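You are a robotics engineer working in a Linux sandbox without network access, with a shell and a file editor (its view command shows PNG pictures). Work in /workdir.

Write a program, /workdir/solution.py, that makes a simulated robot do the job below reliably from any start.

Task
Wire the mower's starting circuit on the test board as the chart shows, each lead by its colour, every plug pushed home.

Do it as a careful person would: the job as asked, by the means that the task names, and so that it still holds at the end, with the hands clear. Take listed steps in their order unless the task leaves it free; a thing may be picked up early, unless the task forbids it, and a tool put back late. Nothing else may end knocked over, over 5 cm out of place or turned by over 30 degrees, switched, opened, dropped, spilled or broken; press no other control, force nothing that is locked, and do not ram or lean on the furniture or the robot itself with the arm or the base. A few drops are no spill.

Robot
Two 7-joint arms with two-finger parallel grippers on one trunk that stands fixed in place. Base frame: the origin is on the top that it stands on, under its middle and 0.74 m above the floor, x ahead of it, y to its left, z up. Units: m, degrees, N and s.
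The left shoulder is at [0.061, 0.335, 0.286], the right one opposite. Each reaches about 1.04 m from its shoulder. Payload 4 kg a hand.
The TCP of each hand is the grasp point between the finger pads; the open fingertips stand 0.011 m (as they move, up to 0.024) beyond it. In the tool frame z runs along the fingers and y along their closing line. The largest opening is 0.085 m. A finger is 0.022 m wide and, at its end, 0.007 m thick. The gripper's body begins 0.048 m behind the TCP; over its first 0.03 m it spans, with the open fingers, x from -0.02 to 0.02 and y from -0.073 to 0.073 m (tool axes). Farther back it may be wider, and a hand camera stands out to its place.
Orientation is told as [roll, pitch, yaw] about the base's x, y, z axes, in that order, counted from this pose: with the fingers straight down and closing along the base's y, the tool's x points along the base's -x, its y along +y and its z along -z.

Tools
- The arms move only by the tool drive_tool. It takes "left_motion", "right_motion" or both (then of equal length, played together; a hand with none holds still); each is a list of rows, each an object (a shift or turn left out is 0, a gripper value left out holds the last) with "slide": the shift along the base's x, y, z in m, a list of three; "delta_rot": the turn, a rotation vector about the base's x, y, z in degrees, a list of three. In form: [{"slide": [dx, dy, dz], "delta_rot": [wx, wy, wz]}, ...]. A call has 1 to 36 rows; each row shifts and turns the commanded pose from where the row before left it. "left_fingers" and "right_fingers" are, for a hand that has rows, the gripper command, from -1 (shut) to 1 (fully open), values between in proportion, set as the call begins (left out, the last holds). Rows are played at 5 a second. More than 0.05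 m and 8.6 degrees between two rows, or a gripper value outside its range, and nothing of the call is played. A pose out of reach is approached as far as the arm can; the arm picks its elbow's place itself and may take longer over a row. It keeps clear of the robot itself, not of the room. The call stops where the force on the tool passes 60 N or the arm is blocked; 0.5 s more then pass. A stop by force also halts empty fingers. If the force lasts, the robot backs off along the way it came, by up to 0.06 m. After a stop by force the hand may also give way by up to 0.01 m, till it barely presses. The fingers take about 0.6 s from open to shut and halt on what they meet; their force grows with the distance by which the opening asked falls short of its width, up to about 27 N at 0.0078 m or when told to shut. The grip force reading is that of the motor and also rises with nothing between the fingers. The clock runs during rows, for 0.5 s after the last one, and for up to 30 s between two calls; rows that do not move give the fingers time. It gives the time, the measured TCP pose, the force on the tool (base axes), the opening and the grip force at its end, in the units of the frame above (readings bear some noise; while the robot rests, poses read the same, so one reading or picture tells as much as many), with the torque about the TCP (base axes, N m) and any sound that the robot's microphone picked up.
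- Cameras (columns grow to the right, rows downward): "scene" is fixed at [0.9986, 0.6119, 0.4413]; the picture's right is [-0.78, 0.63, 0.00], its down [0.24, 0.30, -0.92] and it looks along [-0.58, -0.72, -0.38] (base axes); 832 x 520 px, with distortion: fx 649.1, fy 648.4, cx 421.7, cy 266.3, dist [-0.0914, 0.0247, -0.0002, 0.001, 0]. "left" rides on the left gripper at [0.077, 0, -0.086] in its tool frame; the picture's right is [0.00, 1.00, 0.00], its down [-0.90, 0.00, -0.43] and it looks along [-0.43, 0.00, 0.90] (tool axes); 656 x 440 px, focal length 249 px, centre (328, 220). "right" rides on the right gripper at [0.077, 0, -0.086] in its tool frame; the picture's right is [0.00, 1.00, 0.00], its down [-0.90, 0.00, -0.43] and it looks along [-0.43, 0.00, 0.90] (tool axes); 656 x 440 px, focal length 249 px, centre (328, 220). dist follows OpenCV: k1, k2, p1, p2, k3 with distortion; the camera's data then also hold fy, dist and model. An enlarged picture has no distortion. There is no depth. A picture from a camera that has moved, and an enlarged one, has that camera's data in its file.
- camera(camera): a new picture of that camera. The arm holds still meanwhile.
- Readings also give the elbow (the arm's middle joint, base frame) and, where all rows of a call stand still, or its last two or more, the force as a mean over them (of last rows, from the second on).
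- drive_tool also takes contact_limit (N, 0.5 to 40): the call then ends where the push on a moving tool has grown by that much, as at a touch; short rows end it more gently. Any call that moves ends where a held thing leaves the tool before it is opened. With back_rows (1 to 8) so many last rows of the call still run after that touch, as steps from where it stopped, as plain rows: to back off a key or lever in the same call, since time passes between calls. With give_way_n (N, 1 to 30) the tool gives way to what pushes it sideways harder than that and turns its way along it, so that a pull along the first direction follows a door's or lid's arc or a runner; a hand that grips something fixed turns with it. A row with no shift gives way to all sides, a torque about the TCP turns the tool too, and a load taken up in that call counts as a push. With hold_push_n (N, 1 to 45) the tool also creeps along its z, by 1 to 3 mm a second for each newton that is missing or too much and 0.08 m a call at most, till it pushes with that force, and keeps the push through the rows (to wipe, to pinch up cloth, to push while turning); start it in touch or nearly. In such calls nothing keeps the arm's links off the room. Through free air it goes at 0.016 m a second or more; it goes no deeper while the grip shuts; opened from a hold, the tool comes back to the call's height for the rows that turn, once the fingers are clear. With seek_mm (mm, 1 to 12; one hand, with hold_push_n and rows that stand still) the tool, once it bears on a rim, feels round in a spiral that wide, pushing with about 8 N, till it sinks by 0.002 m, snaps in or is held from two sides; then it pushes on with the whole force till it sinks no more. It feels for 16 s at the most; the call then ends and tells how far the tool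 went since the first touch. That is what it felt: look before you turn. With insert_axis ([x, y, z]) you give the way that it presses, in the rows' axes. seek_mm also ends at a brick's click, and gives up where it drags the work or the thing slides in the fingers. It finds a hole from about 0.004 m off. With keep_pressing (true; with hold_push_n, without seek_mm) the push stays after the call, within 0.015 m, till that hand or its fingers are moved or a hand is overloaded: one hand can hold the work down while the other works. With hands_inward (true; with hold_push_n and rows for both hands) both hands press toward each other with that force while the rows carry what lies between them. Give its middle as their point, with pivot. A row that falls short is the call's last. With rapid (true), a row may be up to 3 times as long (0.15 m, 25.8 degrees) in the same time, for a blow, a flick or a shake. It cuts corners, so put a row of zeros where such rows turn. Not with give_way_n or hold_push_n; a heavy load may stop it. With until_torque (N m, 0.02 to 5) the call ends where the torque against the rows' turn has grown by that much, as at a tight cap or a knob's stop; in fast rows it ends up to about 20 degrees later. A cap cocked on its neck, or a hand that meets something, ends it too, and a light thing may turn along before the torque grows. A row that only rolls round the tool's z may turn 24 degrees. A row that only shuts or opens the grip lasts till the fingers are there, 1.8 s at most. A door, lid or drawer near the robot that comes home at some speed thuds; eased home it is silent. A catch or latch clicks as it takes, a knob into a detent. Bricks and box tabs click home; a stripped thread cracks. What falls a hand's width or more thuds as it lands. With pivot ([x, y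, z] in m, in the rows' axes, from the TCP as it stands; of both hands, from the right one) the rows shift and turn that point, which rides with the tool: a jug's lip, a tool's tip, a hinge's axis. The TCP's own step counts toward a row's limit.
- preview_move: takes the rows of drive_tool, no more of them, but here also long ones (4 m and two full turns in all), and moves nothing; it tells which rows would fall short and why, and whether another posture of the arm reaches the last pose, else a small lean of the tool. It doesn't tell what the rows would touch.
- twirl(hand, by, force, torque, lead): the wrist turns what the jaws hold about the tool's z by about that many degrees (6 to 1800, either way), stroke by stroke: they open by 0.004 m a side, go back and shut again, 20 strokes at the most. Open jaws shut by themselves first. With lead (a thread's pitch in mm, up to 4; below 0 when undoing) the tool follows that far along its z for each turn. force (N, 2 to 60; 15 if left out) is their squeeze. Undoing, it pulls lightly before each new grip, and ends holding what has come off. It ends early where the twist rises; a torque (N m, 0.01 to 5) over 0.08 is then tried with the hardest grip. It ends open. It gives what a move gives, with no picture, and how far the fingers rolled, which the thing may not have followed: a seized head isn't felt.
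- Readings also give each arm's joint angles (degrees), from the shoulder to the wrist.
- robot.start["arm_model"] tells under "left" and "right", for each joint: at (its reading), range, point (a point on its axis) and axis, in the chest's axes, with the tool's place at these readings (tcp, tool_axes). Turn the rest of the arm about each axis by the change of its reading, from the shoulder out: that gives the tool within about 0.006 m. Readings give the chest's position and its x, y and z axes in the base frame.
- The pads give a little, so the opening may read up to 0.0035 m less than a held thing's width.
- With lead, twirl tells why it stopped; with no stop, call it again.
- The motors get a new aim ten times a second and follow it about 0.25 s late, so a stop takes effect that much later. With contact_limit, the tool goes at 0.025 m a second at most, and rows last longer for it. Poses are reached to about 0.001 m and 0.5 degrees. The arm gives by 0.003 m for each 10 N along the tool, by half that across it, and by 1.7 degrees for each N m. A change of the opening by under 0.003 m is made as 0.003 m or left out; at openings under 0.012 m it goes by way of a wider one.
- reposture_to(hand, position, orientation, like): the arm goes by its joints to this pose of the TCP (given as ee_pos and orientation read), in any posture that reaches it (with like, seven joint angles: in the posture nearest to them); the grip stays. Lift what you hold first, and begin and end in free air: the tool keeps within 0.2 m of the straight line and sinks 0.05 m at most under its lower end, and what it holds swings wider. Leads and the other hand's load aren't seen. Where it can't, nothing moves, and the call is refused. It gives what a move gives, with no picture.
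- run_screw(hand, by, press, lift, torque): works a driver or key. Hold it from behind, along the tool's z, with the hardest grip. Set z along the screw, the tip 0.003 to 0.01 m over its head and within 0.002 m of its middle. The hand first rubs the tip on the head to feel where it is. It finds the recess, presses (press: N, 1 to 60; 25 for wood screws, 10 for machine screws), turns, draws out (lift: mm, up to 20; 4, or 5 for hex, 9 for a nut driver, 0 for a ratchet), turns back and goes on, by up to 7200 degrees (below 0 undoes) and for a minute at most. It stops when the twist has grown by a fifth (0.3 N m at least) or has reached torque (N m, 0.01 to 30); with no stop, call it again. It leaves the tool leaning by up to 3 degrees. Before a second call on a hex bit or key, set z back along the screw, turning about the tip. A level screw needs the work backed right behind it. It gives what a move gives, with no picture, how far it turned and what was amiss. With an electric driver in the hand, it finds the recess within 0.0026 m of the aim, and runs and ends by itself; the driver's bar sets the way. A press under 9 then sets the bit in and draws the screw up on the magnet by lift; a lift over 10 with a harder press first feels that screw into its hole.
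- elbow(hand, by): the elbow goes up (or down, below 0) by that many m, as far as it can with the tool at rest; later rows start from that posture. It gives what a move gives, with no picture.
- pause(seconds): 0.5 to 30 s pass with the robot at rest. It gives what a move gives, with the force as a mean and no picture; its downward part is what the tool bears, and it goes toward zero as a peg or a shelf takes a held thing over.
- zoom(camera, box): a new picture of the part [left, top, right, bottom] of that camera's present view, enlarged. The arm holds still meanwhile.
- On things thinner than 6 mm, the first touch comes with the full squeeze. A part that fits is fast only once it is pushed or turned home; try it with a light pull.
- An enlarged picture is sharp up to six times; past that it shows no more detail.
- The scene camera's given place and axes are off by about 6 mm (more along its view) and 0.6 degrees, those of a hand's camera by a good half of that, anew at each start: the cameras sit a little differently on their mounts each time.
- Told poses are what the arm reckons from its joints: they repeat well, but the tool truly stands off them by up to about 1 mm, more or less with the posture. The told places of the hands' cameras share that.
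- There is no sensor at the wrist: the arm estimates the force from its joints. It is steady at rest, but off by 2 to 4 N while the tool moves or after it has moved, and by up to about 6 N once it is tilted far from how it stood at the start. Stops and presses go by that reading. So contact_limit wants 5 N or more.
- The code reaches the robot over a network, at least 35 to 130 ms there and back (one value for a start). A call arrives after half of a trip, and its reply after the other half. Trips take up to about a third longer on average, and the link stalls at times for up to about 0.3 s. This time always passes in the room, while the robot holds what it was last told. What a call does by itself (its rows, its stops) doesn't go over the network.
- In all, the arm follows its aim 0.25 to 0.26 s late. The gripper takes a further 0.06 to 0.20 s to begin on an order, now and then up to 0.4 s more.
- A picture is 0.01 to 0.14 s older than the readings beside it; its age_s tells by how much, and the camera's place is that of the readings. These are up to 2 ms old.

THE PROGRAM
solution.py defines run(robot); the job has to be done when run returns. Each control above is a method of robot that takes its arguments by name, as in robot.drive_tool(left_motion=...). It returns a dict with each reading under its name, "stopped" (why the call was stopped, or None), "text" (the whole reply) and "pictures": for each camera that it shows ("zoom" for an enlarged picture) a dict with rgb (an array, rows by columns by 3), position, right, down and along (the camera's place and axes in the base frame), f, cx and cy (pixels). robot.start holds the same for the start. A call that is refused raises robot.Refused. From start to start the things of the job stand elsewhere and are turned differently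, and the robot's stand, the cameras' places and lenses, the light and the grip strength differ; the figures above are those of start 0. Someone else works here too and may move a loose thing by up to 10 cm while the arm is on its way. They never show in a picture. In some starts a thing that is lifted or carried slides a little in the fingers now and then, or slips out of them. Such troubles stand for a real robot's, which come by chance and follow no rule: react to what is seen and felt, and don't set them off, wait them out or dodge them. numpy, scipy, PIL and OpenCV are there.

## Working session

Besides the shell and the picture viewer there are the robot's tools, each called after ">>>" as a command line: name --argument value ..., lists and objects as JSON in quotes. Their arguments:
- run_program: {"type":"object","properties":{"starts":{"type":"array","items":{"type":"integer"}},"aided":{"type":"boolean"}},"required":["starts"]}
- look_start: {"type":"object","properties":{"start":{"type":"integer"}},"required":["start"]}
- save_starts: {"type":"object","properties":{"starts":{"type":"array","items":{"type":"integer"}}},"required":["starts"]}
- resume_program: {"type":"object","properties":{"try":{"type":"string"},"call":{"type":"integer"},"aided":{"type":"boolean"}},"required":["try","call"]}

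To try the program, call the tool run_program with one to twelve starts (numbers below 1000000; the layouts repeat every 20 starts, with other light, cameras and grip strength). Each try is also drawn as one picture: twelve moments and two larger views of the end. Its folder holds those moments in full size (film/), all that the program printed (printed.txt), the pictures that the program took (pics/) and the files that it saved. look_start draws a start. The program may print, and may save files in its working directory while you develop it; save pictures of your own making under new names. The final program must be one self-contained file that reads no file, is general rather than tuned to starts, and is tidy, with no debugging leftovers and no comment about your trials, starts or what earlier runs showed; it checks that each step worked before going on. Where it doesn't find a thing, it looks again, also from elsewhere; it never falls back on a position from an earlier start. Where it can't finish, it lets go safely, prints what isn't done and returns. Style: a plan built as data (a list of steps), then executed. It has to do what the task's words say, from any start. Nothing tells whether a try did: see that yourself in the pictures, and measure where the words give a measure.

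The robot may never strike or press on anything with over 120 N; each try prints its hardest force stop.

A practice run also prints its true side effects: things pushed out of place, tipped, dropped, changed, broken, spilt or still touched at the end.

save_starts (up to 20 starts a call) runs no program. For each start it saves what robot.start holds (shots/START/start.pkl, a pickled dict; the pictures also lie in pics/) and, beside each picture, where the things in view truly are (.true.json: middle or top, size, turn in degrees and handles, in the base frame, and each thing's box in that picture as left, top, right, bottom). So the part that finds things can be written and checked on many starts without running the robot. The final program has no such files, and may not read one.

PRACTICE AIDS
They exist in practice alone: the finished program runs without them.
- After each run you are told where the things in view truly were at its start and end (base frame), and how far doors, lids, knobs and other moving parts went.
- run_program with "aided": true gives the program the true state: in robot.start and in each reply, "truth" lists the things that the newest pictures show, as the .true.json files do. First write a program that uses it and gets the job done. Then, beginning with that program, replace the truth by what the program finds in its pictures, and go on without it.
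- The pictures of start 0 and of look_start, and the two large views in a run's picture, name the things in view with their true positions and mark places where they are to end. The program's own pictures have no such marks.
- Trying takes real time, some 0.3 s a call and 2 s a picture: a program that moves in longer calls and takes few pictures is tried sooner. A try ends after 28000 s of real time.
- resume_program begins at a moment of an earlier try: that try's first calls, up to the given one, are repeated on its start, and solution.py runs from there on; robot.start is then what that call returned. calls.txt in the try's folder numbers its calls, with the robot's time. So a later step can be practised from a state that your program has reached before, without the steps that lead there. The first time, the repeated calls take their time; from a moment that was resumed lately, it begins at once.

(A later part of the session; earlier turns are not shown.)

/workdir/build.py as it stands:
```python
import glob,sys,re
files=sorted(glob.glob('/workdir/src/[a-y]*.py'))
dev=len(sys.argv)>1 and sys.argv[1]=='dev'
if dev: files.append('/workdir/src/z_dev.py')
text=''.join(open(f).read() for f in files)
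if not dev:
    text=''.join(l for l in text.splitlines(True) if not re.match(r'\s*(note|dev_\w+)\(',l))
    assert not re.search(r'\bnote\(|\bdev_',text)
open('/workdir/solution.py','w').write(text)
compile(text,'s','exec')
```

```bash
cd /workdir; cat src/d_rig.py src/z_dev.py
```

```text
# ---------------------------------------------------------------------------------------------
# Moving and looking
# ---------------------------------------------------------------------------------------------

class Rig:
    """The robot, with what it last told and what is known of its cameras and its room."""

    def __init__(self, robot):
        self.robot, self.told = robot, dict(robot.start)
        self.arms = {hand: Arm(robot.start, hand) for hand in HANDS}
        self.room = Room(self.arms)
        self.mounts = {hand: np.zeros(6) for hand in HANDS}
        self.random = np.random.default_rng(0)
        self.sounds = Counter()  # what the microphone has picked up: plugs snap home and pop out
        self.lenses = {}  # each hand's camera, placed in the tool's frame
        for hand in HANDS:
            picture, (position, rotation) = robot.start["pictures"][hand], self.pose(hand)
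            self.lenses[hand] = {**picture, "position": (picture["position"] - position) @ rotation,
                                 **{name: picture[name] @ rotation for name in ("right", "down", "along")}}

    def call(self, name, **arguments):
        try:
            reply = getattr(self.robot, name)(**arguments)
        except self.robot.Refused as refusal:
            raise Trouble(f"{name} was refused: {refusal}") from refusal
        self.told.update(reply)
        self.sounds.update(sound for sound in ("snap", "pop") if sound in str(reply.get("heard")))
        return reply

    def pose(self, hand):
        turn = Rotation.from_euler("xyz", self.told[f"{hand}_orientation"], degrees=True)
        return np.array(self.told[f"{hand}_ee_pos"]), turn.as_matrix() * [-1, 1, -1]

    def joints(self, hand):
        return np.radians(self.told[f"{hand}_joint angles"])

    def opening(self, hand):
        return self.told[f"{hand}_opening"]

    def force(self, hand):
        return np.array(self.told[f"{hand}_ft_force"])

    # ---- straight moves ----

    def drive(self, hand, poses, step=0.02, opening=None, **options):
        """Moves the tool straight through these poses, by at most step a row."""
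        (position, rotation), rows = self.pose(hand), []
        for goal, aim in poses:
            shift, turn = goal - position, Rotation.from_matrix(aim @ rotation.T).as_rotvec(degrees=True)
            count = int(max(np.linalg.norm(shift) / step, np.linalg.norm(turn) / 7)) + 1
            rows += [{"slide": (shift / count).tolist(), "delta_rot": (turn / count).tolist()}] * count
            position, rotation = goal, aim
        if opening is not None:
            options[f"{hand}_fingers"] = opening / 0.0425 - 1
        for first in range(0, len(rows), 36):
            reply = self.call("drive_tool", **{f"{hand}_motion": rows[first:first + 36]}, **options)
            if reply["stopped"]:
                break
        return reply

    def settle(self, hand, pose):
        """Brings the tool to this pose from above, and makes good what it then misses by."""
        position, rotation = pose
        self.drive(hand, [(position + 0.002 * UP, rotation), pose], step=0.004)
        for _ in range(2):
            if np.linalg.norm(self.pose(hand)[0] - position) > 0.0006:
                self.drive(hand, [pose])
        note("   settle mm", 1000 * (self.pose(hand)[0] - position))

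    def shift(self, hand, by, **options):
        position, rotation = self.pose(hand)
        return self.drive(hand, [(position + by, rotation)], **options)

    def nudge(self, hand, by):
        """Shifts the tool's aim, which may lie inside what it presses on, and waits for the force to settle.
        Tells whether the arm was stopped, which puts its aim back where the tool is."""
        count = min(int(np.linalg.norm(by) / 0.0015) + 1, 33)
        rows = [{"slide": (by / count).tolist()}] * count + [{}] * 3
        return bool(self.call("drive_tool", **{f"{hand}_motion": rows})["stopped"])

    def set_fingers(self, hand, opening):
        return self.call("drive_tool", **{f"{hand}_motion": [{}] * 3, f"{hand}_fingers": opening / 0.0425 - 1})

    def shake_off(self, hand):
        """Turns the fingers down and opens them wide, so that a lead that has caught on them slides off."""
        position, rotation = self.pose(hand)
        down = Rotation.align_vectors(-UP, rotation[:, 2])[0].as_matrix() @ rotation
        for height in (0.0, 0.03, 0.06, 0.1):
            place = position + (rotation - down) @ FINGERTIP + height * UP
            if place[2] > 0.08 and self.room.hand_cost(hand, place, down, hand_balls(WIDE)) < 0.5:
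                self.drive(hand, [(position + height * UP, rotation)], contact_limit=12)
                self.drive(hand, [(place, down)], contact_limit=12)
                self.set_fingers(hand, WIDE)
                break
        self.shift(hand, 0.06 * UP, contact_limit=12)
        self.set_fingers(hand, OPEN)

    # ---- moves by the joints ----

    def hop(self, hand, joints):
        """A short move by the joints."""
        position, rotation, _, _ = self.arms[hand].forward(joints)
        orientation = Rotation.from_matrix(rotation * [-1, 1, -1]).as_euler("xyz", degrees=True)
        reply = self.call("reposture_to", hand=hand, position=position.tolist(), orientation=orientation.tolist(),
                          like=np.degrees(joints).tolist())
        if reply["stopped"]:
            raise Snagged(f"the {hand} arm was held up on its way")
        if np.linalg.norm(self.pose(hand)[0] - position) > 0.01:
            raise Trouble(f"the {hand} arm didn't get there")

    def travel(self, hand, goal):
        """Takes the empty hand to these joint angles by a way that keeps high and clear of things."""
        arm, start, room = self.arms[hand], self.joints(hand), copy.copy(self.room)
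        if np.abs(goal - start).max() < DEG:
            return
        room.arms = {name: self.arms[name].capsules(self.joints(name)) for name in HANDS}
        balls, times = hand_balls(self.opening(hand)), np.linspace(0, 1, 51)
        straight, bulge = start + times[:, None] * (goal - start), np.interp(times, [0, 0.12, 0.88, 1], [0, 1, 1, 0])

        def costs(detours):
            ways = straight + bulge[:, None] * detours[:, None]
            position, rotation, pivots, _ = arm.forward(ways)
            lowest = (carried(position, rotation, balls[:, :3])[..., 2] - balls[:, 3]).min(-1)
            cost = room.hand_cost(hand, position, rotation, balls, 0.03) + 0.2 * arm.strain(ways)
            cost += room.link_cost(hand, arm.shoulder, pivots[..., 3, :], pivots[..., 5, :])
            cost += (np.maximum(0.26 - lowest, 0) / 0.12) ** 2  # the cords arch that high
            cost = np.where(np.cumprod(np.isinf(cost), 1), 3, np.minimum(cost, 1e4))  # a tight start may be left
            return cost.mean(1) + 0.3 * np.linalg.norm(detours, axis=1) + 0.1 * detours.any(1)

        detours = self.random.normal(size=(90, 7)) * self.random.uniform(0, 0.6, (90, 1))
        detours[:5] = np.outer([0, 0.1, 0.2, 0.35, 0.5], [0, -1, 0, 0, 0, 0.5, 0])
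        for spread in (0.15, 0.06, 0):
            cost = costs(detours)
            best = detours[np.argsort(cost)[:4]]
            detours = np.r_[best, np.repeat(best, 10, 0) + self.random.normal(size=(40, 7)) * spread]
        if cost.min() > 100:
            raise Trouble(f"no clear way for the {hand} arm")
        way = straight + bulge[:, None] * best[0]
        corners = way[[0, 6, 44, 50]] if best[0].any() else way[[0, 50]]
        stops = [start]
        for a, b in zip(corners, corners[1:]):
            count = int(np.max(np.abs(b - a) * [1, 1, 1, 1, 0.8, 0.8, 0.4]) / (40 * DEG)) + 1
            stops += list(np.linspace(a, b, count + 1)[1:])
        for last, joints in zip(stops, stops[1:]):
            try:
                self.hop(hand, joints)
            except Snagged:
                self.hop(hand, last)
                self.shake_off(hand)
                raise

    def park(self, hand):
        if np.abs(self.joints(hand) - self.arms[hand].rest).max() > 10 * DEG:
            self.travel(hand, self.arms[hand].rest)

    def go(self, hand, goal):
        """Brings this hand to the joint angles, with the other one out of its way."""
        self.park(other(hand))
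        self.travel(hand, goal)

    def rate(self, hand, position, rotation, cost, start=None, effort=0.0):
        """For ways of the tool (poses along the second axis) with costs so far: their costs with the
        arm's share, and the joint angles along each. effort weighs the move from start to the first pose."""
        arm, chosen = self.arms[hand], np.isfinite(cost)
        cost, result = cost.copy(), np.zeros(position.shape[:2] + (7,))
        if not chosen.any():
            return cost, result
        joints, elbow, wrist = arm.postures(position[chosen], rotation[chosen])
        toll = arm.strain(joints) + np.tile(self.room.link_cost(hand, arm.shoulder, elbow, wrist) + 0.3 * SWIVELS ** 2, 2)
        toll /= np.sqrt(position.shape[1])
        total, links = toll[:, 0], []
        if start is not None:
            total = total + effort * np.linalg.norm((joints[:, 0] - start) * JOINT_WEIGHTS, axis=-1)
        for k in range(1, position.shape[1]):
            change = joints[:, k, :, None] - joints[:, k - 1, None]
            steps = total[:, None] + 0.5 * ((change * JOINT_WEIGHTS) ** 2).sum(-1)
            steps[np.abs(change).max(-1) > 70 * DEG] = np.inf
            links.append(steps.argmin(-1))
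            total = steps.min(-1) + toll[:, k]
        rows, picks = np.arange(len(total)), [total.argmin(1)]
        for link in links[::-1]:
            picks.insert(0, link[rows, picks[0]])
        cost[chosen] += total.min(1)
        result[chosen] = joints[rows[:, None], np.arange(len(picks)), np.array(picks).T]
        return cost, result

    # ---- pictures ----

    def lens_shows(self, hand, points):
        """Which of the points the hand's camera would show now."""
        (position, rotation), lens = self.pose(hand), View(self.lenses[hand], self.mounts[hand])
        lens.cover_with(hand_balls(self.opening(hand)))
        return lens.shows((points - position) @ rotation)

    def picture(self, hand, points=None, margin=0.0):
        """A picture from the hand's camera; with points, one enlarged on them and a margin in metres."""
        if points is None:
            picture = self.call("camera", camera=hand)["pictures"][hand]
        else:
            position, rotation = self.pose(hand)
            lens, local = View(self.lenses[hand], self.mounts[hand]), (np.atleast_2d(points) - position) @ rotation
            pixels = np.clip(lens.project(local), 0, lens.size)
            margin = margin * lens.focal[0] / np.linalg.norm(local.mean(0) - lens.eye)
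            size = lens.size * np.clip(((np.ptp(pixels, axis=0) + 2 * margin) / lens.size).max(), 1 / 6, 1)
            corner = np.clip((pixels.min(0) + pixels.max(0) - size) / 2, 0, lens.size - size)
            picture = self.call("zoom", camera=hand, box=np.r_[corner, corner + size].tolist())["pictures"]["zoom"]
        (position, rotation), lens = self.pose(hand), self.lenses[hand]  # the camera is placed as the tool is told
        picture = {**picture, "position": position + rotation @ lens["position"],
                   **{name: rotation @ lens[name] for name in ("right", "down", "along")}}
        view, balls = View(picture, self.mounts[hand]), hand_balls(self.opening(hand))
        balls[:, :3] = carried(position, rotation, balls[:, :3])
        links = self.room.posts + [link for name in HANDS for link in self.arms[name].capsules(self.joints(name))[:2]]
        view.cover_with(np.concatenate([balls] + [np.linspace([*a, r], [*b, r], 16) for a, b, r in links]))
        return view

    def look_at(self, points, distance, hands=HANDS, toward=UP, unlike=()):
        """Puts a hand's camera where it sees the points from about that far and from that side, turned
        well away from the rotations in unlike. Tells which hand."""
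        slants = np.r_[[[0, 0]], grid(np.radians([15, 30, 45]), np.arange(8) * 45 * DEG)]
        slant, side, roll = np.c_[np.repeat(slants, 12, 0), np.tile(np.arange(12) * 30 * DEG, len(slants))].T
        facing = spin(2, bearing(toward)) @ spin(1, np.arccos(toward[2])) @ spin(2, side) @ spin(1, slant)
        rotation = facing @ spin(2, roll - side) @ spin(1, -10 * DEG) @ DOWNWARD  # the fingers hide the picture's foot
        eyes = points.mean(0) + distance * facing[..., 2]
        base = 2.5 * slant ** 2
        if self.room.board is not None:
            base += 4 * np.array([hidden_by_board(self.room.board, eye, points).mean() for eye in eyes])
        for earlier in unlike:
            base += 3 * np.maximum(1.5 - Rotation.from_matrix(rotation @ earlier.T).magnitude(), 0)
        sights, options = points + np.linspace(0.15, 0.9, 8)[:, None, None, None] * (eyes[:, None] - points), []
        for hand in hands:
            lens, balls = View(self.lenses[hand], self.mounts[hand]), hand_balls(self.opening(hand))
            position = eyes - turned(rotation, lens.eye)
            pixels = lens.project((points - position[:, None]) @ rotation)
            cost = base + 4 * np.mean(~lens.inside(pixels, 8) | (pixels[..., 1] > 0.54 * lens.size[1]), 1)
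            hidden = (self.room.tall_things(sights, hand) < 0.012).any(0)
            cost += 5 * hidden.mean(1)
            cost += self.room.hand_cost(hand, position, rotation, balls, 0.04)
            cost += (np.maximum(0.2 - position[:, 2], 0) / 0.05) ** 2
            cost, joints = self.rate(hand, position[:, None], rotation[:, None], cost, self.joints(hand), 0.25)
            for i in cheapest(cost, 60):
                own = [segment_distance(sights[:, i], a, b) < r + 0.012 for a, b, r in self.arms[hand].capsules(joints[i, 0])[:2]]
                options.append((cost[i] + 5 * np.mean(np.any(own, (0, 1)) & ~hidden[i]), hand, joints[i, 0]))
        if not options:
            raise Trouble("no arm can look there")
        _, hand, joints = min(options, key=lambda option: option[0])
        self.go(hand, joints)
        return hand




# ======== development hooks ========
import pickle, os, time as _time, traceback
np.set_printoptions(precision=4, suppress=True, linewidth=250, legacy="1.25")
DEV_LIMIT = 14
DEV = {"calls": 0, "log": [], "time": 0.0, "tag": "", "truth": {}, "found": []}


def _fmt(x):
    if isinstance(x, (float, np.floating)):
        return f"{x:.4g}"
    return str(x)


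def note(*a):
    with open("notes.txt", "a") as f:
        f.write(f"[{DEV['calls']} t{DEV['time']:.0f}] " + " ".join(_fmt(x) for x in a) + "\n")


_call = Rig.call


def _logged(self, name, **arguments):
    DEV["calls"] += 1
    try:
        reply = _call(self, name, **arguments)
    except Trouble as e:
        note("REFUSED", name, str(e)[:300])
        raise
    DEV["time"] = reply.get("time", DEV["time"])
    hand = arguments.get("hand") or arguments.get("camera") or ("left" if "left_motion" in arguments else "right")
    if reply.get("pictures"):
        DEV["truth"] = reply.get("truth") or []
        import inspect
        tag = "/".join(f.function for f in inspect.stack()[1:4] if f.function not in ("picture", "<listcomp>"))
        pic = list(reply["pictures"].values())[0]
        entry = dict(call=DEV["calls"], tag=tag, hand=hand, picture=pic, truth=reply.get("truth"), board=self.room.board,
                     mount=self.mounts.get(hand), pose=self.pose(hand) if hand != "scene" else None,
                     opening=self.opening(hand) if hand != "scene" else None, extra=DEV["tag"])
        if hand != "scene":
            p, R = self.pose(hand); lens = self.lenses[hand]
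            pic = {**pic, "position": p + R @ lens["position"], **{n: R @ lens[n] for n in ("right", "down", "along")}}
        entry["picture"] = {**pic, "rgb": cv2.imencode(".png", np.asarray(pic["rgb"]))[1]}
        with open("log.pkl", "ab") as f:
            pickle.dump(entry, f)
    else:
        with open("moves.txt", "a") as f:
            like = np.round(np.array(arguments["like"]) - reply[hand + "_joint angles"]) if "like" in arguments else ""
            extra = {k: v for k, v in reply.items() if not k.startswith(("left_", "right_", "chest")) and k not in ("text", "pictures", "truth", "time", "stopped")}
            f.write(f"{DEV['calls']} t{DEV['time']} {name[:5]} {hand} {reply.get(hand+'_ee_pos')} {reply.get(hand+'_orientation')} F{reply.get(hand+'_ft_force')} op {reply.get(hand+'_opening')} {reply.get(hand+'_finger_force')} q{reply.get(hand+'_joint angles')} {like} {reply['stopped'] or ''} {extra or ''}\n")
    return reply


Rig.call = _logged


def checkpoint(job, name):
    robot, job.rig.robot = job.rig.robot, None
    stations, job.stations = job.stations, []
    with open(f"state_{DEV['calls']}.pkl", "wb") as f:
        pickle.dump((name, _plain(job)), f)
    job.rig.robot, job.stations = robot, stations


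def _plain(job):
    rig = dict(job.rig.__dict__)
    rig["told"] = {k: v for k, v in rig["told"].items() if k != "pictures"}
    rig["arms"] = {h: a.__dict__ for h, a in rig["arms"].items()}
    rig["room"] = rig["room"].__dict__
    d = {**{k: v for k, v in job.__dict__.items() if k not in ("rig", "room")}, "rig": rig}
    d["table"] = job.table and {**job.table.__dict__, "points": None}
    d["sightings"] = {c: [tuple(p) for p in v] for c, v in job.sightings.items()}
    return d


def revive(path, robot=None):
    name, d = pickle.load(open(path, "rb"))
    def make(cls, fields):
        o = cls.__new__(cls); o.__dict__.update(fields); return o
    rig = make(Rig, d["rig"])
    rig.arms = {h: make(Arm, a) for h, a in rig.arms.items()}
    rig.room, rig.robot = make(Room, rig.room), robot
    if not isinstance(rig.__dict__.get("sounds"), Counter): rig.sounds = Counter()
    d.setdefault("layouts", Counter())
    if "outcomes" not in d:
        d["outcomes"] = {n: "unsure" if n in d.get("doubted", ()) else "home" if n in rig.room.plugged else "gone" for n in SOCKETS}
    d.setdefault("inspected", False); d.setdefault("blocked", set())
    if d.get("table"):
        table = Table(d["table"]["board"]); table.__dict__.update({k: v for k, v in d["table"].items() if v is not None}); d["table"] = table
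    d["sightings"] = {c: [Plug(*p) for p in v] for c, v in (d.get("sightings") or {}).items()} if isinstance(d.get("sightings"), dict) else {}
    return name, make(Job, {**d, "rig": rig, "room": rig.room})


def run(robot):
    first = 0
    if robot.start["time"] < 1:
        job = Job(robot)
    else:
        path = open("/workdir/resume.txt").read().strip()
        first, job = revive(path, robot)
        DEV["base"] = sum(job.failures.values())
        DEV["calls"] = int(path.split("_")[-1][:-4])
        if os.path.exists("/workdir/exp.py"):
            try:
                exec(open("/workdir/exp.py").read(), {**globals(), "job": job, "rig": job.rig, "room": job.room})
            except Exception:
                print(traceback.format_exc()[-1200:])
            return
    for i, (what, step, arguments, vital) in enumerate(PLAN + ENDING):
        if i < first:
            continue
        DEV["step"] = i
        checkpoint(job, i)
        t, c = _time.time(), DEV["calls"]
        if i < 13 or i >= len(PLAN): note("==", what)
        try:
            step(job, *arguments)
        except Trouble as e:
            print("TROUBLE in", what, e); note("TROUBLE", e)
        except DevAbort:
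            print("aborted in", what)
            break
        except Exception:
            print(traceback.format_exc()[-900:]); note(traceback.format_exc())
            break
        if DEV["calls"] > c: note("took", round(_time.time() - t), "s real")
    print("plugged", len(job.room.plugged), "doubted", {k: v for k, v in job.outcomes.items() if v in ("proud", "unsure")}, "failures", list(job.failures.values()))


class DevAbort(BaseException):
    pass


def dev_failure(job):
    if sum(job.failures.values()) > DEV.get("base", 0) + DEV_LIMIT:
        raise DevAbort()


def dev_checkpoint(job):
    checkpoint(job, DEV["step"])


def true_plugs(truth, colour):
    out = []
    for t in truth or []:
        if t["name"] == colour + " plug":
            tilt = t.get("tilt", 0) * DEG
            out.append((np.array(t["centre"]), heading(np.array((t["yaw"] - 90) * DEG)) * np.sin(tilt) + UP * np.cos(tilt), t))
    return out


def dev_compare(grasp, what, plug):
    T = true_plugs(DEV["truth"], grasp.colour)
    centre = plug.middle + 0.004 * plug.axis
    extra = ""
    if T:
        c, u, t = min(T, key=lambda t: np.linalg.norm(t[0] - centre))
        y = grasp.rig.pose(grasp.hand)[1][:, 1]
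        frame = np.c_[plug.axis, y, np.cross(plug.axis, y)]
        extra = f"err(along,y,w) {np.round((centre - c) @ frame * 1000, 1)} tilt {np.degrees(np.arccos(abs(plug.axis[2]))):.1f} true tilt {t.get('tilt')} yaw {t['yaw']} z {c[2]}"
    note("  ", what, round(float(plug.score), 2), extra)


def dev_found(job, colour, plug, spotted, fitted):
    T = true_plugs(DEV["truth"], colour)
    err = min([np.linalg.norm(t[0] - fitted.middle - 0.004 * fitted.axis) for t in T], default=1)
    note("   found", colour, "TRUE" if err < 0.01 else "FALSE", round(float(plug.score), 2), round(float(spotted.score), 2), round(float(fitted.score), 2),
         np.round(relative(job.room.board, fitted.middle), 3).tolist(), round(float(bearing(fitted.axis)) / DEG), round(1000 * err, 1))


def dev_height(job, name, colour):
    home = job.room.socket(name) + UP * 0.011
    T = [t[0] - home for t in true_plugs(DEV["truth"], colour)]
    return np.round(1000 * min(T, key=np.linalg.norm)) if T else None


def dev_seated(job, grasp, socket):
    if socket and DEV["truth"]:
        job.rig.picture(grasp.hand)
        note("SEATED", socket, dev_height(job, socket, grasp.colour))


def dev_inspect(job, view, name, colour, home, plug):
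    note("inspect", name, round(float(plug.score), 2), np.round(1000 * (plug.middle - home.middle), 1), "socket", round(float(find_socket(view, job.room.socket(name))[1]), 2),
         "true", dev_height(job, name, colour))


def dev_state(s):
    return np.r_[np.round(s[:3], 3), np.round(s[3:7] / DEG), s[7]].tolist()


_gauge = Grasp.gauge


def _forced(self, hole):
    outcome = _gauge(self, hole)
    if os.path.exists("/workdir/force.txt") and not DEV.get("forced", {}).get(tuple(np.round(hole, 2))):
        DEV.setdefault("forced", {})[tuple(np.round(hole, 2))] = True
        return "proud"
    return outcome


Grasp.gauge = _forced


def dev_average(grasp, view, expected, plug):
    if plug.score < 0.99 and DEV["truth"]:
        views = [view] + [grasp.picture(expected, 0.01) for _ in range(2)]
        mean = copy.copy(view); mean.rgb = np.mean([v.rgb for v in views], 0)
        dev_compare(grasp, f"mean(noise {np.std(views[1].rgb - views[2].rgb):.1f})", fit_held(mean, grasp.colour, expected, grasp.rig.pose(grasp.hand)[1][:, 1]))


def dev_scan(grasp, hole):
    if os.path.exists("/workdir/scan.txt"):
        widths = []
        for h in (1.2, .2, -.8, -1.8, -2.8):
            widths.append(round(1000 * grasp.pinch(hole, h / 1000), 1))
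            if widths[-1] > 10.5: break
        R = grasp.rig.pose(grasp.hand)[1]
        note("SCAN", grasp.hand, round(float(np.degrees(np.arcsin(-R[2, 2])))), round(float(np.sign(R[2, 0]))), widths)
```

```bash
cd /workdir; cat src/b_vision2.py
```

```text
# ---- the table and the plugs -----------------------------------------------------------------

Plug = namedtuple("Plug", "score middle axis")  # the axis points to the pin


def likeness(rgb, colour):
    """How much each pixel looks like a lead of this colour; only differences between pixels mean anything."""
    red, green, blue = np.moveaxis(np.log(rgb + 8), -1, 0)
    return {"red": red - np.maximum(green, blue), "yellow": np.minimum(red, green) - blue,
            "blue": blue - np.maximum(red, green - 0.4), "black": -np.maximum(red, np.maximum(green, blue))}[colour]


def cord_evidence(view, colour, points, slack):
    """How plainly the picture shows a cord of this colour, which isn't black, within slack of each point."""
    scale = view.scale(points.reshape(-1, 3).mean(0))
    shrink = min(2500 / scale, 1)
    own = np.maximum(likeness(cv2.resize(blurred(view.rgb, 0.6 / shrink), None, fx=shrink, fy=shrink), colour), 0.2)

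    def disc(width):
        return cv2.getStructuringElement(cv2.MORPH_ELLIPSE, (2 * round(width / 2 * shrink * scale) + 1,) * 2)

    thin = cv2.morphologyEx(own, cv2.MORPH_OPEN, disc(0.0024)) - cv2.morphologyEx(own, cv2.MORPH_OPEN, disc(0.0085))
    return view.sample(cv2.dilate(thin, disc(2 * slack)), view.project(points) * shrink)


def raster(board, low, high, step):
    """Points where a plug's axis would lie, on the table or the board, between two corners in the
    board's frame; rows go along x, columns along y."""
    xs, ys = np.arange(low[0], high[0], step), np.arange(low[1], high[1], step)
    points = grid(xs, ys, [PLUG_RADIUS])
    for least, greatest, _ in BOARD_BOXES:
        points[box_distance(points[:, :2], least[:2], greatest[:2]) < 0, 2] = greatest[2] + PLUG_RADIUS
    return placed(board, points).reshape(len(xs), len(ys), 3)


def plug_evidence(image):
    """For a plug lying at each pixel with its pin down the rows: how well all its parts show, up to 1. A pixel is
    a millimetre; the layers are log red, green and blue, the likeness to the plug's colour and its lead over others."""
    def at(layer, along, aside=0):
        return np.roll(layer, (-along, -aside), (0, 1))

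    def mean(layer, first, last, width=1):
        return at(cv2.blur(layer, (width, last - first + 1)), (first + last + 1) // 2)

    def best(layer, width, length=1):
        return cv2.dilate(layer, np.ones((length, width)))

    def sides(layer, aside):
        return (at(layer, 0, aside) + at(layer, 0, -aside)) / 2

    def some(amount, scale):
        return np.tanh(np.maximum(amount, 0) / scale)

    def ridge(layer, aside):
        return layer - np.maximum(at(layer, 0, aside), at(layer, 0, -aside))

    def step(along, aside):
        return some(np.sqrt(sum((at(layer, along, aside) - at(layer, -along, -aside)) ** 2 for layer in image[:3])), 0.5)

    red, own, purity = image[0], image[3], image[4]
    metal = some(np.maximum(ridge(red, 3), 0.5 * ridge(-red, 3)), 0.25)
    cord, edge = some(ridge(own, 5), 0.2), step(0, 1)
    flank, body = best(mean(edge, -10, 13), 3), mean(own, -10, 13, 3)
    parts = [  # weight, evidence
        (4, mean(metal, 18, 26)),  # the pin
        (2, some(mean(own, 10, 14) - mean(own, 18, 23), 0.5)),
        (3, 1 - mean(best(metal, 3), 33, 39)),  # nothing beyond its tip
        (6, 1 - sides(mean(edge, 20, 30), 6)),  # nothing beside it
        (5, at(best(mean(step(1, 0), 0, 0, 11), 1, 3), 15)),  # the body's face
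        (2, some(mean(best(own, 7), 11, 14) - sides(mean(own, 18, 22, 3), 5), 0.3)),
        (4, np.sqrt(at(flank, 0, 6) * at(flank, 0, -6))),  # its flanks
        (2, some(best(body, 9) - sides(body, 11), 0.4)),  # its colour
        (5, some(mean(purity, -10, 13, 7) - 0.3, 0.4)),
        (4, best(mean(cord, -30, -22), 5)),  # the cord
        (4, mean(best(cord, 13), -44, -32))]
    return np.exp(sum(weight * np.log(0.1 + 0.9 * evidence) for weight, evidence in parts) / 20)


def spot_plugs(view, colour, points, allowed, count):
    """Plugs that seem to lie at the allowed points of a millimetre raster, the best first."""
    rgb = blurred(view.sample(blurred(view.rgb, max(0.3, 0.0004 * view.scale(points.mean((0, 1))))), view.project(points)), 0.5)
    foreign = np.max([likeness(rgb, name) for name in COLOURS if name not in (colour, "black")], 0)
    own = likeness(rgb, colour)
    layers = [*np.moveaxis(np.log(rgb + 12), -1, 0), own, 1.5 - 2 * foreign if colour == "black" else own - foreign]
    size, side = rgb.shape[1::-1], int(np.hypot(*rgb.shape[:2]))
    scores, yaws = np.zeros(rgb.shape[:2], np.float32), np.zeros(rgb.shape[:2])
    for yaw in range(0, 360, 6):
        turn = cv2.getRotationMatrix2D(np.divide(size, 2), -yaw, 1)
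        turn[:, 2] += np.subtract(side, size) / 2
        image = [cv2.warpAffine(layer, turn, (side, side), borderMode=cv2.BORDER_REPLICATE) for layer in layers]
        score = cv2.warpAffine(plug_evidence(image), turn, size, flags=cv2.INTER_LINEAR | cv2.WARP_INVERSE_MAP)
        yaws[score > scores], scores = yaw * DEG, np.maximum(score, scores)
    rows = np.dstack([points, yaws + bearing(points[1, 0] - points[0, 0]), scores * (allowed & view.shows(points))]).reshape(-1, 5)
    return [Plug(row[4], row[:3], heading(row[3])) for row in best_apart(rows, rows[:, 4], count, 0.011)]


def plug_outline(slant):
    """Points on the outline of a plug whose axis makes an angle of this cosine with the line of sight, as rows:
    along the axis, aside, toward the eye, the outward normal's share along and aside, and whether it is coloured."""
    rows = [(along, PLUG_RADIUS, 0, 0, 1, 1) for along in (-0.0105, -0.0088, -0.0055, -0.0025, *np.arange(0.001, 0.0145, 0.0019))]
    rows += [(along, 0.004 + (along + 0.013) * 0.156, 0, 0, 1, 1) for along in (-0.0145, -0.0162, -0.018, -0.0198)]
    rows += [(along, 0.0017, 0, 0, 1, 0) for along in (0.0175, 0.0195, 0.0215, 0.0235, 0.0255)]
    for end, along, radius, angles in ((1, PLUG_FACE, 0.0059, (25, 42, 55, 66)), (-1, -0.0123, 0.0057, (20, 33))):
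        for angle in np.radians(angles):
            rows.append((along, radius * np.cos(angle), end * np.sign(slant) * radius * np.sin(angle),
                         end * np.sin(angle), abs(slant) * np.cos(angle), 1))
    rows += [(PLUG_TIP - 0.0003, 0.0004, 0.0006 * np.sign(slant), 1, 0, 0)]
    rows = np.array(rows)
    lengthwise = np.sqrt(1 - slant ** 2)  # what lies before or behind the body doesn't stand out
    seen_at, bulge = rows[:, 0] * lengthwise, abs(slant) * np.sqrt(np.maximum(PLUG_RADIUS ** 2 - rows[:, 1] ** 2, 0))
    rows = rows[(rows[:, 1] > 0.0041) | (rows[:, 3] != 0) | (seen_at > PLUG_FACE * lengthwise + bulge + 0.0005)
                | (seen_at < -0.012 * lengthwise - bulge)]
    return np.concatenate([rows, rows * [1, -1, 1, 1, -1, 1]]).T


class PlugImage:
    """Tells how plugs of one colour, in poses near the expected one, fit the edges in a picture."""

    def __init__(self, view, colour, expected):
        self.view, self.outline = view, plug_outline(unit(expected.middle - view.eye) @ expected.axis)
        self.scale = view.scale(expected.middle)
        self.image, self.blurs = np.dstack([np.log(view.rgb + 12), likeness(view.rgb, colour)]), {}

    def edges(self, middles, axes):
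        """The pixels on the plugs' outlines and the outward normals there."""
        view, (along, aside, toward, ahead, outward, _) = self.view, self.outline[..., None]
        side = unit(np.cross(axes, middles - view.eye))[:, None]
        points = middles[:, None] + along * axes[:, None] + aside * side + toward * np.cross(axes[:, None], side)
        pixels = view.project(points)
        sideways = unit(view.project(points + 1e-3 * side) - pixels)
        forward = unit(view.project(points + 1e-3 * axes[:, None]) - pixels)
        return pixels, unit(ahead * forward + outward * sideways)

    def contrast(self, pixels, normals, reach):
        """How much the picture looks like the plug's edge at these pixels, across reach pixels to each side."""
        if reach not in self.blurs:
            self.blurs[reach] = blurred(self.image, 0.6 * reach)
        inner, outer = (self.view.sample(self.blurs[reach], pixels + side * reach * normals) for side in (-1, 1))
        edge = np.linalg.norm((inner - outer)[..., :3], axis=-1) / np.sqrt(3)
        return np.where(self.outline[5], (inner - outer)[..., 3] + 0.3 * edge, 2 * edge) * self.view.inside(pixels, reach)

    def scores(self, middles, axes, probe):
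        """Scores up to 1 from the contrast across the outlines, taken probe metres to each side."""
        contrast = self.contrast(*self.edges(middles, axes), round(max(probe * self.scale, 1.0), 1))
        return (contrast / (np.abs(contrast) + 0.35)).mean(-1)

    def trace(self, middle, axis):
        """Where the edges near this plug's outline lie exactly: pixels, normals and how far to trust each."""
        pixels, normals = (part[0] for part in self.edges(middle[None], axis[None]))
        offsets = np.linspace(-1, 1, 41)[:, None] * max(2.5, 0.0005 * self.scale)
        contrast = self.contrast(pixels + offsets[..., None] * normals, normals, 1.2)
        peak, height = contrast.argmax(0), contrast.max(0)
        weight = np.maximum(contrast - 0.6 * height, 0) * (np.abs(offsets - offsets[peak, 0]) < 2)
        offset = (weight * offsets).sum(0) / (weight.sum(0) + 1e-9)
        trust = np.clip(height / 0.3 - 0.3, 0, 1) * (peak > 0) * (peak < 40)
        return pixels + offset[:, None] * normals, normals, trust


def fit_plug(views, colour, expected, frame, spread):
    """The plug near the expected one that fits the pictures best, with a score up to 1. spread tells how
    far it may be off: along the frame's three axes, and turned toward its second and third."""
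    images, random = [PlugImage(view, colour, expected) for view in views], np.random.default_rng(0)
    mean, cover = np.zeros(5), np.eye(5)

    def plugs(x):
        x = np.atleast_2d(x) * spread
        return expected.middle + x[:, :3] @ frame.T, unit(expected.axis + x[:, 3:] @ frame[:, 1:].T)

    def sunk(x):
        """How many millimetres the plugs would reach into the table."""
        middles, axes = plugs(x)
        return 1000 * np.maximum(PLUG_RADIUS - 0.001 + 0.013 * np.abs(axes[:, 2]) - middles[:, 2], 0)

    def scores(x, probe):
        return np.mean([image.scores(*plugs(x), probe) for image in images], 0) - 0.005 * sunk(x) ** 2

    def residuals(x):
        misses = np.concatenate([((image.edges(*plugs(x))[0][0] - pixels) * normals).sum(-1) * trust / 0.8
                                 for image, (pixels, normals, trust) in zip(images, traces)])
        return np.r_[x, sunk(x), misses / (1 + misses ** 2) ** 0.35]

    for probe in np.repeat([0.0012, 0.0005], 4):
        tries = random.multivariate_normal(mean, cover, 400)
        elite = tries[np.argsort(0.004 * (tries ** 2).sum(1) - scores(tries, probe))[:32]]
        mean, cover = elite.mean(0), 1.5 * np.cov(elite.T) + 0.1 * cover
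    for _ in range(2):
        traces = [image.trace(*(part[0] for part in plugs(mean))) for image in images]
        mean = least_squares(residuals, mean, max_nfev=12).x
    return Plug(scores(mean, 0.0006)[0], *(part[0] for part in plugs(mean)))


PLUG_RINGS = np.array([  # circles round a plug: how far along it, radius, and how surely an edge shows there or doesn't
    (0.015, 0.0059, 2), (-0.001, 0.006, 0.7), (-0.004, 0.006, 0.7), (-0.007, 0.006, 0.7), (-0.012, 0.006, 1.5),
    (-0.013, 0.005, 1), (-0.013, 0.004, 1), (-0.021, 0.0027, 1), (-0.021, 0.002, 0.5), (0.003, 0.006, -1),
    (0.007, 0.006, -1), (0.011, 0.006, -1), (-0.0098, 0.006, -1), (-0.0157, 0.0036, -1), (-0.0183, 0.0031, -1)])


def fit_held(view, colour, expected, side):
    """The plug between fingers that close along side, as its rings show near the expected one; with a score,
    which is over 1 for a clear fit."""
    image, random = np.dstack([np.log(view.rgb + 12), likeness(view.rgb, colour)]), np.random.default_rng(0)
    near = np.cross(expected.axis, side)
    near *= np.sign(near @ (view.eye - expected.middle))
    sight = unit(np.cross(side, np.cross(expected.middle - view.eye, side)))
    frame, arc = np.array([sight, np.cross(side, sight), side]), np.radians(np.linspace(-54, 54, 15))[:, None]
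    (along, radius, weights), scale = PLUG_RINGS.T[..., None, None], view.scale(expected.middle)
    onward = view.project(expected.middle + 0.01 * expected.axis) - view.project(expected.middle)

    def plugs(x):
        """Middles, axes and directions to the near side, for shifts along the frame and turns in the fingers."""
        cos, sin = np.cos(x[:, 3:]), np.sin(x[:, 3:])
        return expected.middle + x[:, :3] @ frame, cos * expected.axis + sin * near, cos * near - sin * expected.axis

    def merits(x, blur):
        middles, axes, nears = (part[:, None, None] for part in plugs(x))
        pixels = view.project(middles + along * axes + radius * (np.cos(arc) * nears + np.sin(arc) * side))
        normals = unit(np.gradient(pixels, axis=2))[..., ::-1] * [-1, 1]
        normals *= np.sign(normals[0, 0, 7] @ onward)
        smooth = blurred(image, max(0.7, blur * scale))
        slopes = sum(view.sample(cv2.Sobel(smooth, -1, 1 - k, k), pixels) * normals[..., k, None] for k in (0, 1))
        slopes = slopes.reshape(len(x), -1, 3, 5, 4).mean(3) * max(0.7, blur * scale) / 6
        edges, face = np.linalg.norm(slopes[..., :3], axis=-1), -slopes[:, 0, :, 3] * (colour != "black")
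        return ((edges / (edges + 0.03) * weights[..., 0]).sum((1, 2)) / 15 + 0.3 * (face / (np.abs(face) + 0.03)).mean(1)
                - 0.03 * np.log1p((x / [0.0015, 0.0025, 0.0008, 6 * DEG]) ** 2).sum(1))

    tries, finds = grid([0], span(0.006, 0.0002), [0], span(18 * DEG, 0.75 * DEG)), []
    for row in best_apart(np.c_[tries[:, 1], 0.018 * tries[:, 3], tries], merits(tries, 0.00017), 6, 0.0007):
        x = row[2:]
        for size, blur in ((1, 0.00014), (0.6, 0.0001), (0.4, 0.00007), (0.2, 0.00007)):
            others = np.r_[[x], x + size * random.normal(size=(250, 4)) * [0.002, 0.0002, 0.0005, 0.8 * DEG]]
            merit = merits(others, blur)
            x = others[merit.argmax()]
        finds.append((merit.max(), *x))
    score, *x = max(finds)
    return Plug(score, *(part[0] for part in plugs(np.array([x]))[:2]))


def spot_near(view, colour, board, place, reach, count):
    """Plugs that seem to lie within reach of the place, the best first."""
    near = relative(board, place)[:2]
    points = raster(board, near - reach - 0.046, near + reach + 0.046, 0.001)
    return spot_plugs(view, colour, points, np.linalg.norm((points - place)[..., :2], axis=-1) < reach, count)


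def plug_ends(plug):
    return plug.middle + np.outer([-0.022, PLUG_TIP], plug.axis)


class Table:
    """A map of where the table was last seen bare."""

    CORNER, STEP = np.array([0.45, 0.75]), 0.003

    def __init__(self, board):
        self.board, self.points = board, raster(board, -self.CORNER, self.CORNER, self.STEP)
        self.points[..., 2] = 0
        self.bare = np.zeros(self.points.shape[:2], bool)
        self.leads = {colour: self.bare.copy() for colour in COLOURS}

    def update(self, view, seen):
        """Takes in a picture from above; seen tells at which of the map's points nothing stands in its way."""
        rgb = view.sample(blurred(view.rgb, 0.6), view.project(self.points))
        logs = np.log(rgb + 8)
        tint = logs[..., [0, 2]] - logs[..., 1:2]
        grey = seen & (np.abs(tint[..., 0] - tint[..., 1]) < 0.45)
        if grey.sum() < 500:
            return
        tint -= np.median(tint[grey], 0)
        rough = cv2.morphologyEx(logs[..., 1], cv2.MORPH_GRADIENT, np.ones((3, 3))) > 0.35
        plain = (np.abs(tint[..., 0] - tint[..., 1]) < 0.45) & (np.abs(tint) < 0.33).all(-1)
        self.bare[seen] = (plain & ~rough)[seen]
        for colour in COLOURS:
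            thin = cv2.morphologyEx(likeness(rgb, colour), cv2.MORPH_TOPHAT, np.ones((7, 7))) > 0.3
            if colour == "black":
                thin &= np.abs(tint).max(-1) < 0.33
            self.leads[colour][seen] = (distance_transform_edt(~thin) <= 2)[seen]

    def joined(self, free):
        """The parts of this free area that reach to the board."""
        _, parts = cv2.connectedComponents(cv2.erode(free.astype(np.uint8), np.ones((3, 3))))
        beside_board = np.unique(parts[box_distance(relative(self.board, self.points), *BOARD_BOXES[0][:2]) < 0.06])
        return np.isin(parts, beside_board[beside_board > 0])

    def depth_in(self, area, points):
        """How far inside this area of the map each point lies."""
        cells = (relative(self.board, points)[..., :2] + self.CORNER) / self.STEP
        return map_coordinates(distance_transform_edt(np.pad(area, 1)), np.moveaxis(cells, -1, 0) + 1, order=1) * self.STEP

    def free_round(self, points, colour):
        """How far from each point the table is bare, but for the lead of this colour."""
        return self.depth_in(self.joined(self.bare | self.leads[colour]), points) + self.STEP

    def inland(self, points):
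        """How far each point lies from the table's edges."""
        top = self.joined(cv2.morphologyEx(self.bare.astype(np.uint8), cv2.MORPH_OPEN, np.ones((9, 9))))
        hull = cv2.convexHull(cv2.findNonZero(top.astype(np.uint8)))
        return self.depth_in(cv2.fillConvexPoly(np.zeros(self.bare.shape, np.uint8), hull, 1), points)
```

```bash
cd /workdir; cp -r src w/src_ctx11; python3 build.py && wc -l solution.py && grep -n "gap\b" solution.py | head
```

```text
2263 solution.py
807:    gap = opening / 2
808:    paired = [(0.007, gap + 0.004, 0.019, 0.005), (-0.007, gap + 0.004, 0.019, 0.005),
809:              (0, gap + 0.003, 0.003, 0.012), (0, gap + 0.004, -0.012, 0.013), (0, gap + 0.016, -0.032, 0.019),
1563:        gap = (self.rig.pose(self.hand)[0] - tool_poses(state)[0])[2]
1564:        return gap
2062:                gap = box_distance(relative(self.room.board, rest[:3]), *BOARD_BOXES[0][:2])
2063:                cost = min(later.ease(rest, last), 5) + 15 * dragged + 12 * crowding(max(gap - 0.02, 0), 0.05)
```

>>> run_program --starts '[600,606]'

```text
start 600: the program ran to its end; ended at 1718 s after 989 calls; force stops 0; side effects: none; picture: runs/038_start600/film.png
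truly, at the start (base frame, m): red lead middle [0.424, -0.547, 0.001]; red plug middle [0.546, -0.518, 0.006], turned 115.0 degrees; red plug middle [0.526, -0.475, 0.006], turned 115.0 degrees; blue lead middle [0.338, 0.18, 0.003]; blue plug middle [0.432, 0.141, 0.006], turned 84.0 degrees; blue plug middle [0.437, 0.189, 0.006], turned 84.0 degrees; black lead middle [0.418, -0.359, 0.003]; black plug middle [0.535, -0.403, 0.006], turned 81.0 degrees; black plug middle [0.543, -0.355, 0.006], turned 81.0 degrees; yellow lead middle [0.338, 0.284, 0.003]; yellow plug middle [0.458, 0.276, 0.006], turned 98.0 degrees; yellow plug middle [0.452, 0.324, 0.006], turned 98.0 degrees; wiring chart middle [0.189, 0.011, 0.133], turned 91.0 degrees
truly, at the end (base frame, m): red lead middle [0.311, -0.101, 0.151]; red plug middle [0.361, -0.201, 0.109], turned 136.0 degrees; red plug middle [0.356, 0.0, 0.083], turned -163.0 degrees; blue lead middle [0.397, -0.022, 0.098]; blue plug middle [0.466, -0.047, 0.063], turned 132.0 degrees; blue plug middle [0.356, 0.046, 0.084], turned 48.0 degrees; black lead middle [0.387, -0.212, 0.118]; black plug middle [0.466, -0.093, 0.063], turned 13.0 degrees; black plug middle [0.361, -0.269, 0.109], turned 3.0 degrees; yellow lead middle [0.39, -0.132, 0.09]; yellow plug middle [0.466, -0.188, 0.063], turned 19.0 degrees; yellow plug middle [0.356, -0.046, 0.083], turned -151.0 degrees
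All four leads are wired as the chart shows.

start 606: the program ran to its end; ended at 1724 s after 957 calls; force stops 0; side effects: none; picture: runs/038_start606/film.png
truly, at the start (base frame, m): red lead middle [0.109, -0.839, 0.003]; red plug middle [0.233, -0.838, 0.006], turned 98.0 degrees; red plug middle [0.226, -0.79, 0.006], turned 98.0 degrees; blue lead middle [0.149, -0.223, 0.003]; blue plug middle [0.253, -0.243, 0.006], turned 92.0 degrees; blue plug middle [0.251, -0.195, 0.006], turned 92.0 degrees; black lead middle [0.219, -0.775, 0.003]; black plug middle [0.341, -0.789, 0.006], turned 88.0 degrees; black plug middle [0.343, -0.742, 0.006], turned 88.0 degrees; yellow lead middle [0.252, -0.11, 0.003]; yellow plug middle [0.372, -0.112, 0.006], turned 100.0 degrees; yellow plug middle [0.364, -0.065, 0.006], turned 100.0 degrees; wiring chart middle [-0.066, -0.627, 0.133], turned 102.0 degrees; rusty rewind spring middle [0.332, 0.09, 0.006], turned 90.0 degrees
truly, at the end (base frame, m): red lead middle [0.121, -0.498, 0.176]; red plug middle [0.156, -0.4, 0.083], turned 20.0 degrees; red plug middle [0.161, -0.601, 0.109], turned 125.0 degrees; blue lead middle [0.195, -0.369, 0.092]; blue plug middle [0.156, -0.354, 0.083], turned 132.0 degrees; blue plug middle [0.266, -0.447, 0.063], turned 173.0 degrees; black lead middle [0.216, -0.62, 0.095]; black plug middle [0.266, -0.493, 0.063], turned 14.0 degrees; black plug middle [0.161, -0.669, 0.109], turned 105.0 degrees; yellow lead middle [0.221, -0.505, 0.078]; yellow plug middle [0.266, -0.588, 0.063], turned -90.0 degrees; yellow plug middle [0.156, -0.446, 0.084], turned -160.0 degrees; wiring chart middle [-0.066, -0.627, 0.133], turned 102.0 degrees
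All four leads are wired as the chart shows.
```

```bash
cd /workdir; cp solution.py w/final_v1.py; ls runs/038_start600; head -30 runs/038_start600/calls.txt | cut -c1-200; awk '{print $3}' runs/038_start600/calls.txt | sort | uniq -c | sort -rn | head; cat w/sum.sh
```

```text
calls.txt
film
film.png
pics
printed.txt
solution.py
1 1.2 s drive_tool
2 2.4 s drive_tool
3 2.4 s camera
4 6.3 s reposture_to
5 9.4 s reposture_to
6 12.5 s reposture_to
7 14.8 s reposture_to
8 14.8 s zoom
9 21.8 s reposture_to
10 26.4 s reposture_to
11 26.5 s camera
12 27.0 s zoom
13 29.6 s reposture_to
14 29.7 s zoom
15 29.8 s zoom
16 31.6 s reposture_to
17 35.7 s reposture_to
18 36.8 s reposture_to
19 36.9 s zoom
20 37.0 s zoom
21 39.2 s reposture_to
22 44.0 s reposture_to
23 48.7 s reposture_to
24 50.9 s reposture_to
25 51.2 s zoom
26 51.3 s zoom
27 53.0 s reposture_to
28 56.8 s reposture_to
29 58.1 s reposture_to
30 58.2 s zoom
    989 s
#!/bin/bash
# compact story of a run
grep -E "== wire|\] move|TROUBLE|SEATED|peck|in\?|pressed|pinch|SHAKE|REFUSED" $1/notes.txt | sed -E 's/^\[([0-9]+) t[0-9]+\] +/\1 /' | python3 -c "
import sys,re
for l in sys.stdin:
    c,r=l.strip().split(' ',1)
    if r.startswith('=='): print('\n'+r,end='')
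    elif r.startswith('move'):
        a,b=[eval(x) for x in re.findall(r'\[[^]]*\]',r)]; print(f'\n {c} {r.split()[1][0]} {r.split()[2]} ({a[5]:.0f},{a[6]:.0f},{a[7]*1000:.0f})'+(f' lay {b[:2]} {b[3]:.0f}' if b[4]<60 else f' dir {b[3]:.0f}'),end='')
    elif r.startswith('peck'): print(' p%.1f'%float(r.split()[-1]),end='')
    elif r.startswith('in?'): s=r.split(); print(f' in({s[1][0]},{float(s[2]):.1f},{float(s[-1]):.0f})',end='')
    elif r.startswith('pressed'): s=r.split(); print(f' P{s[1]}{s[2][0]}',end='')
    elif r.startswith('pinch'): print(f' n{float(r.split()[1])*1000:.1f}',end='')
    else: print(f' | {c} '+r.replace('TROUBLE','!').replace('SEATED ','').replace('.','')[:70],end='')
print()"
```

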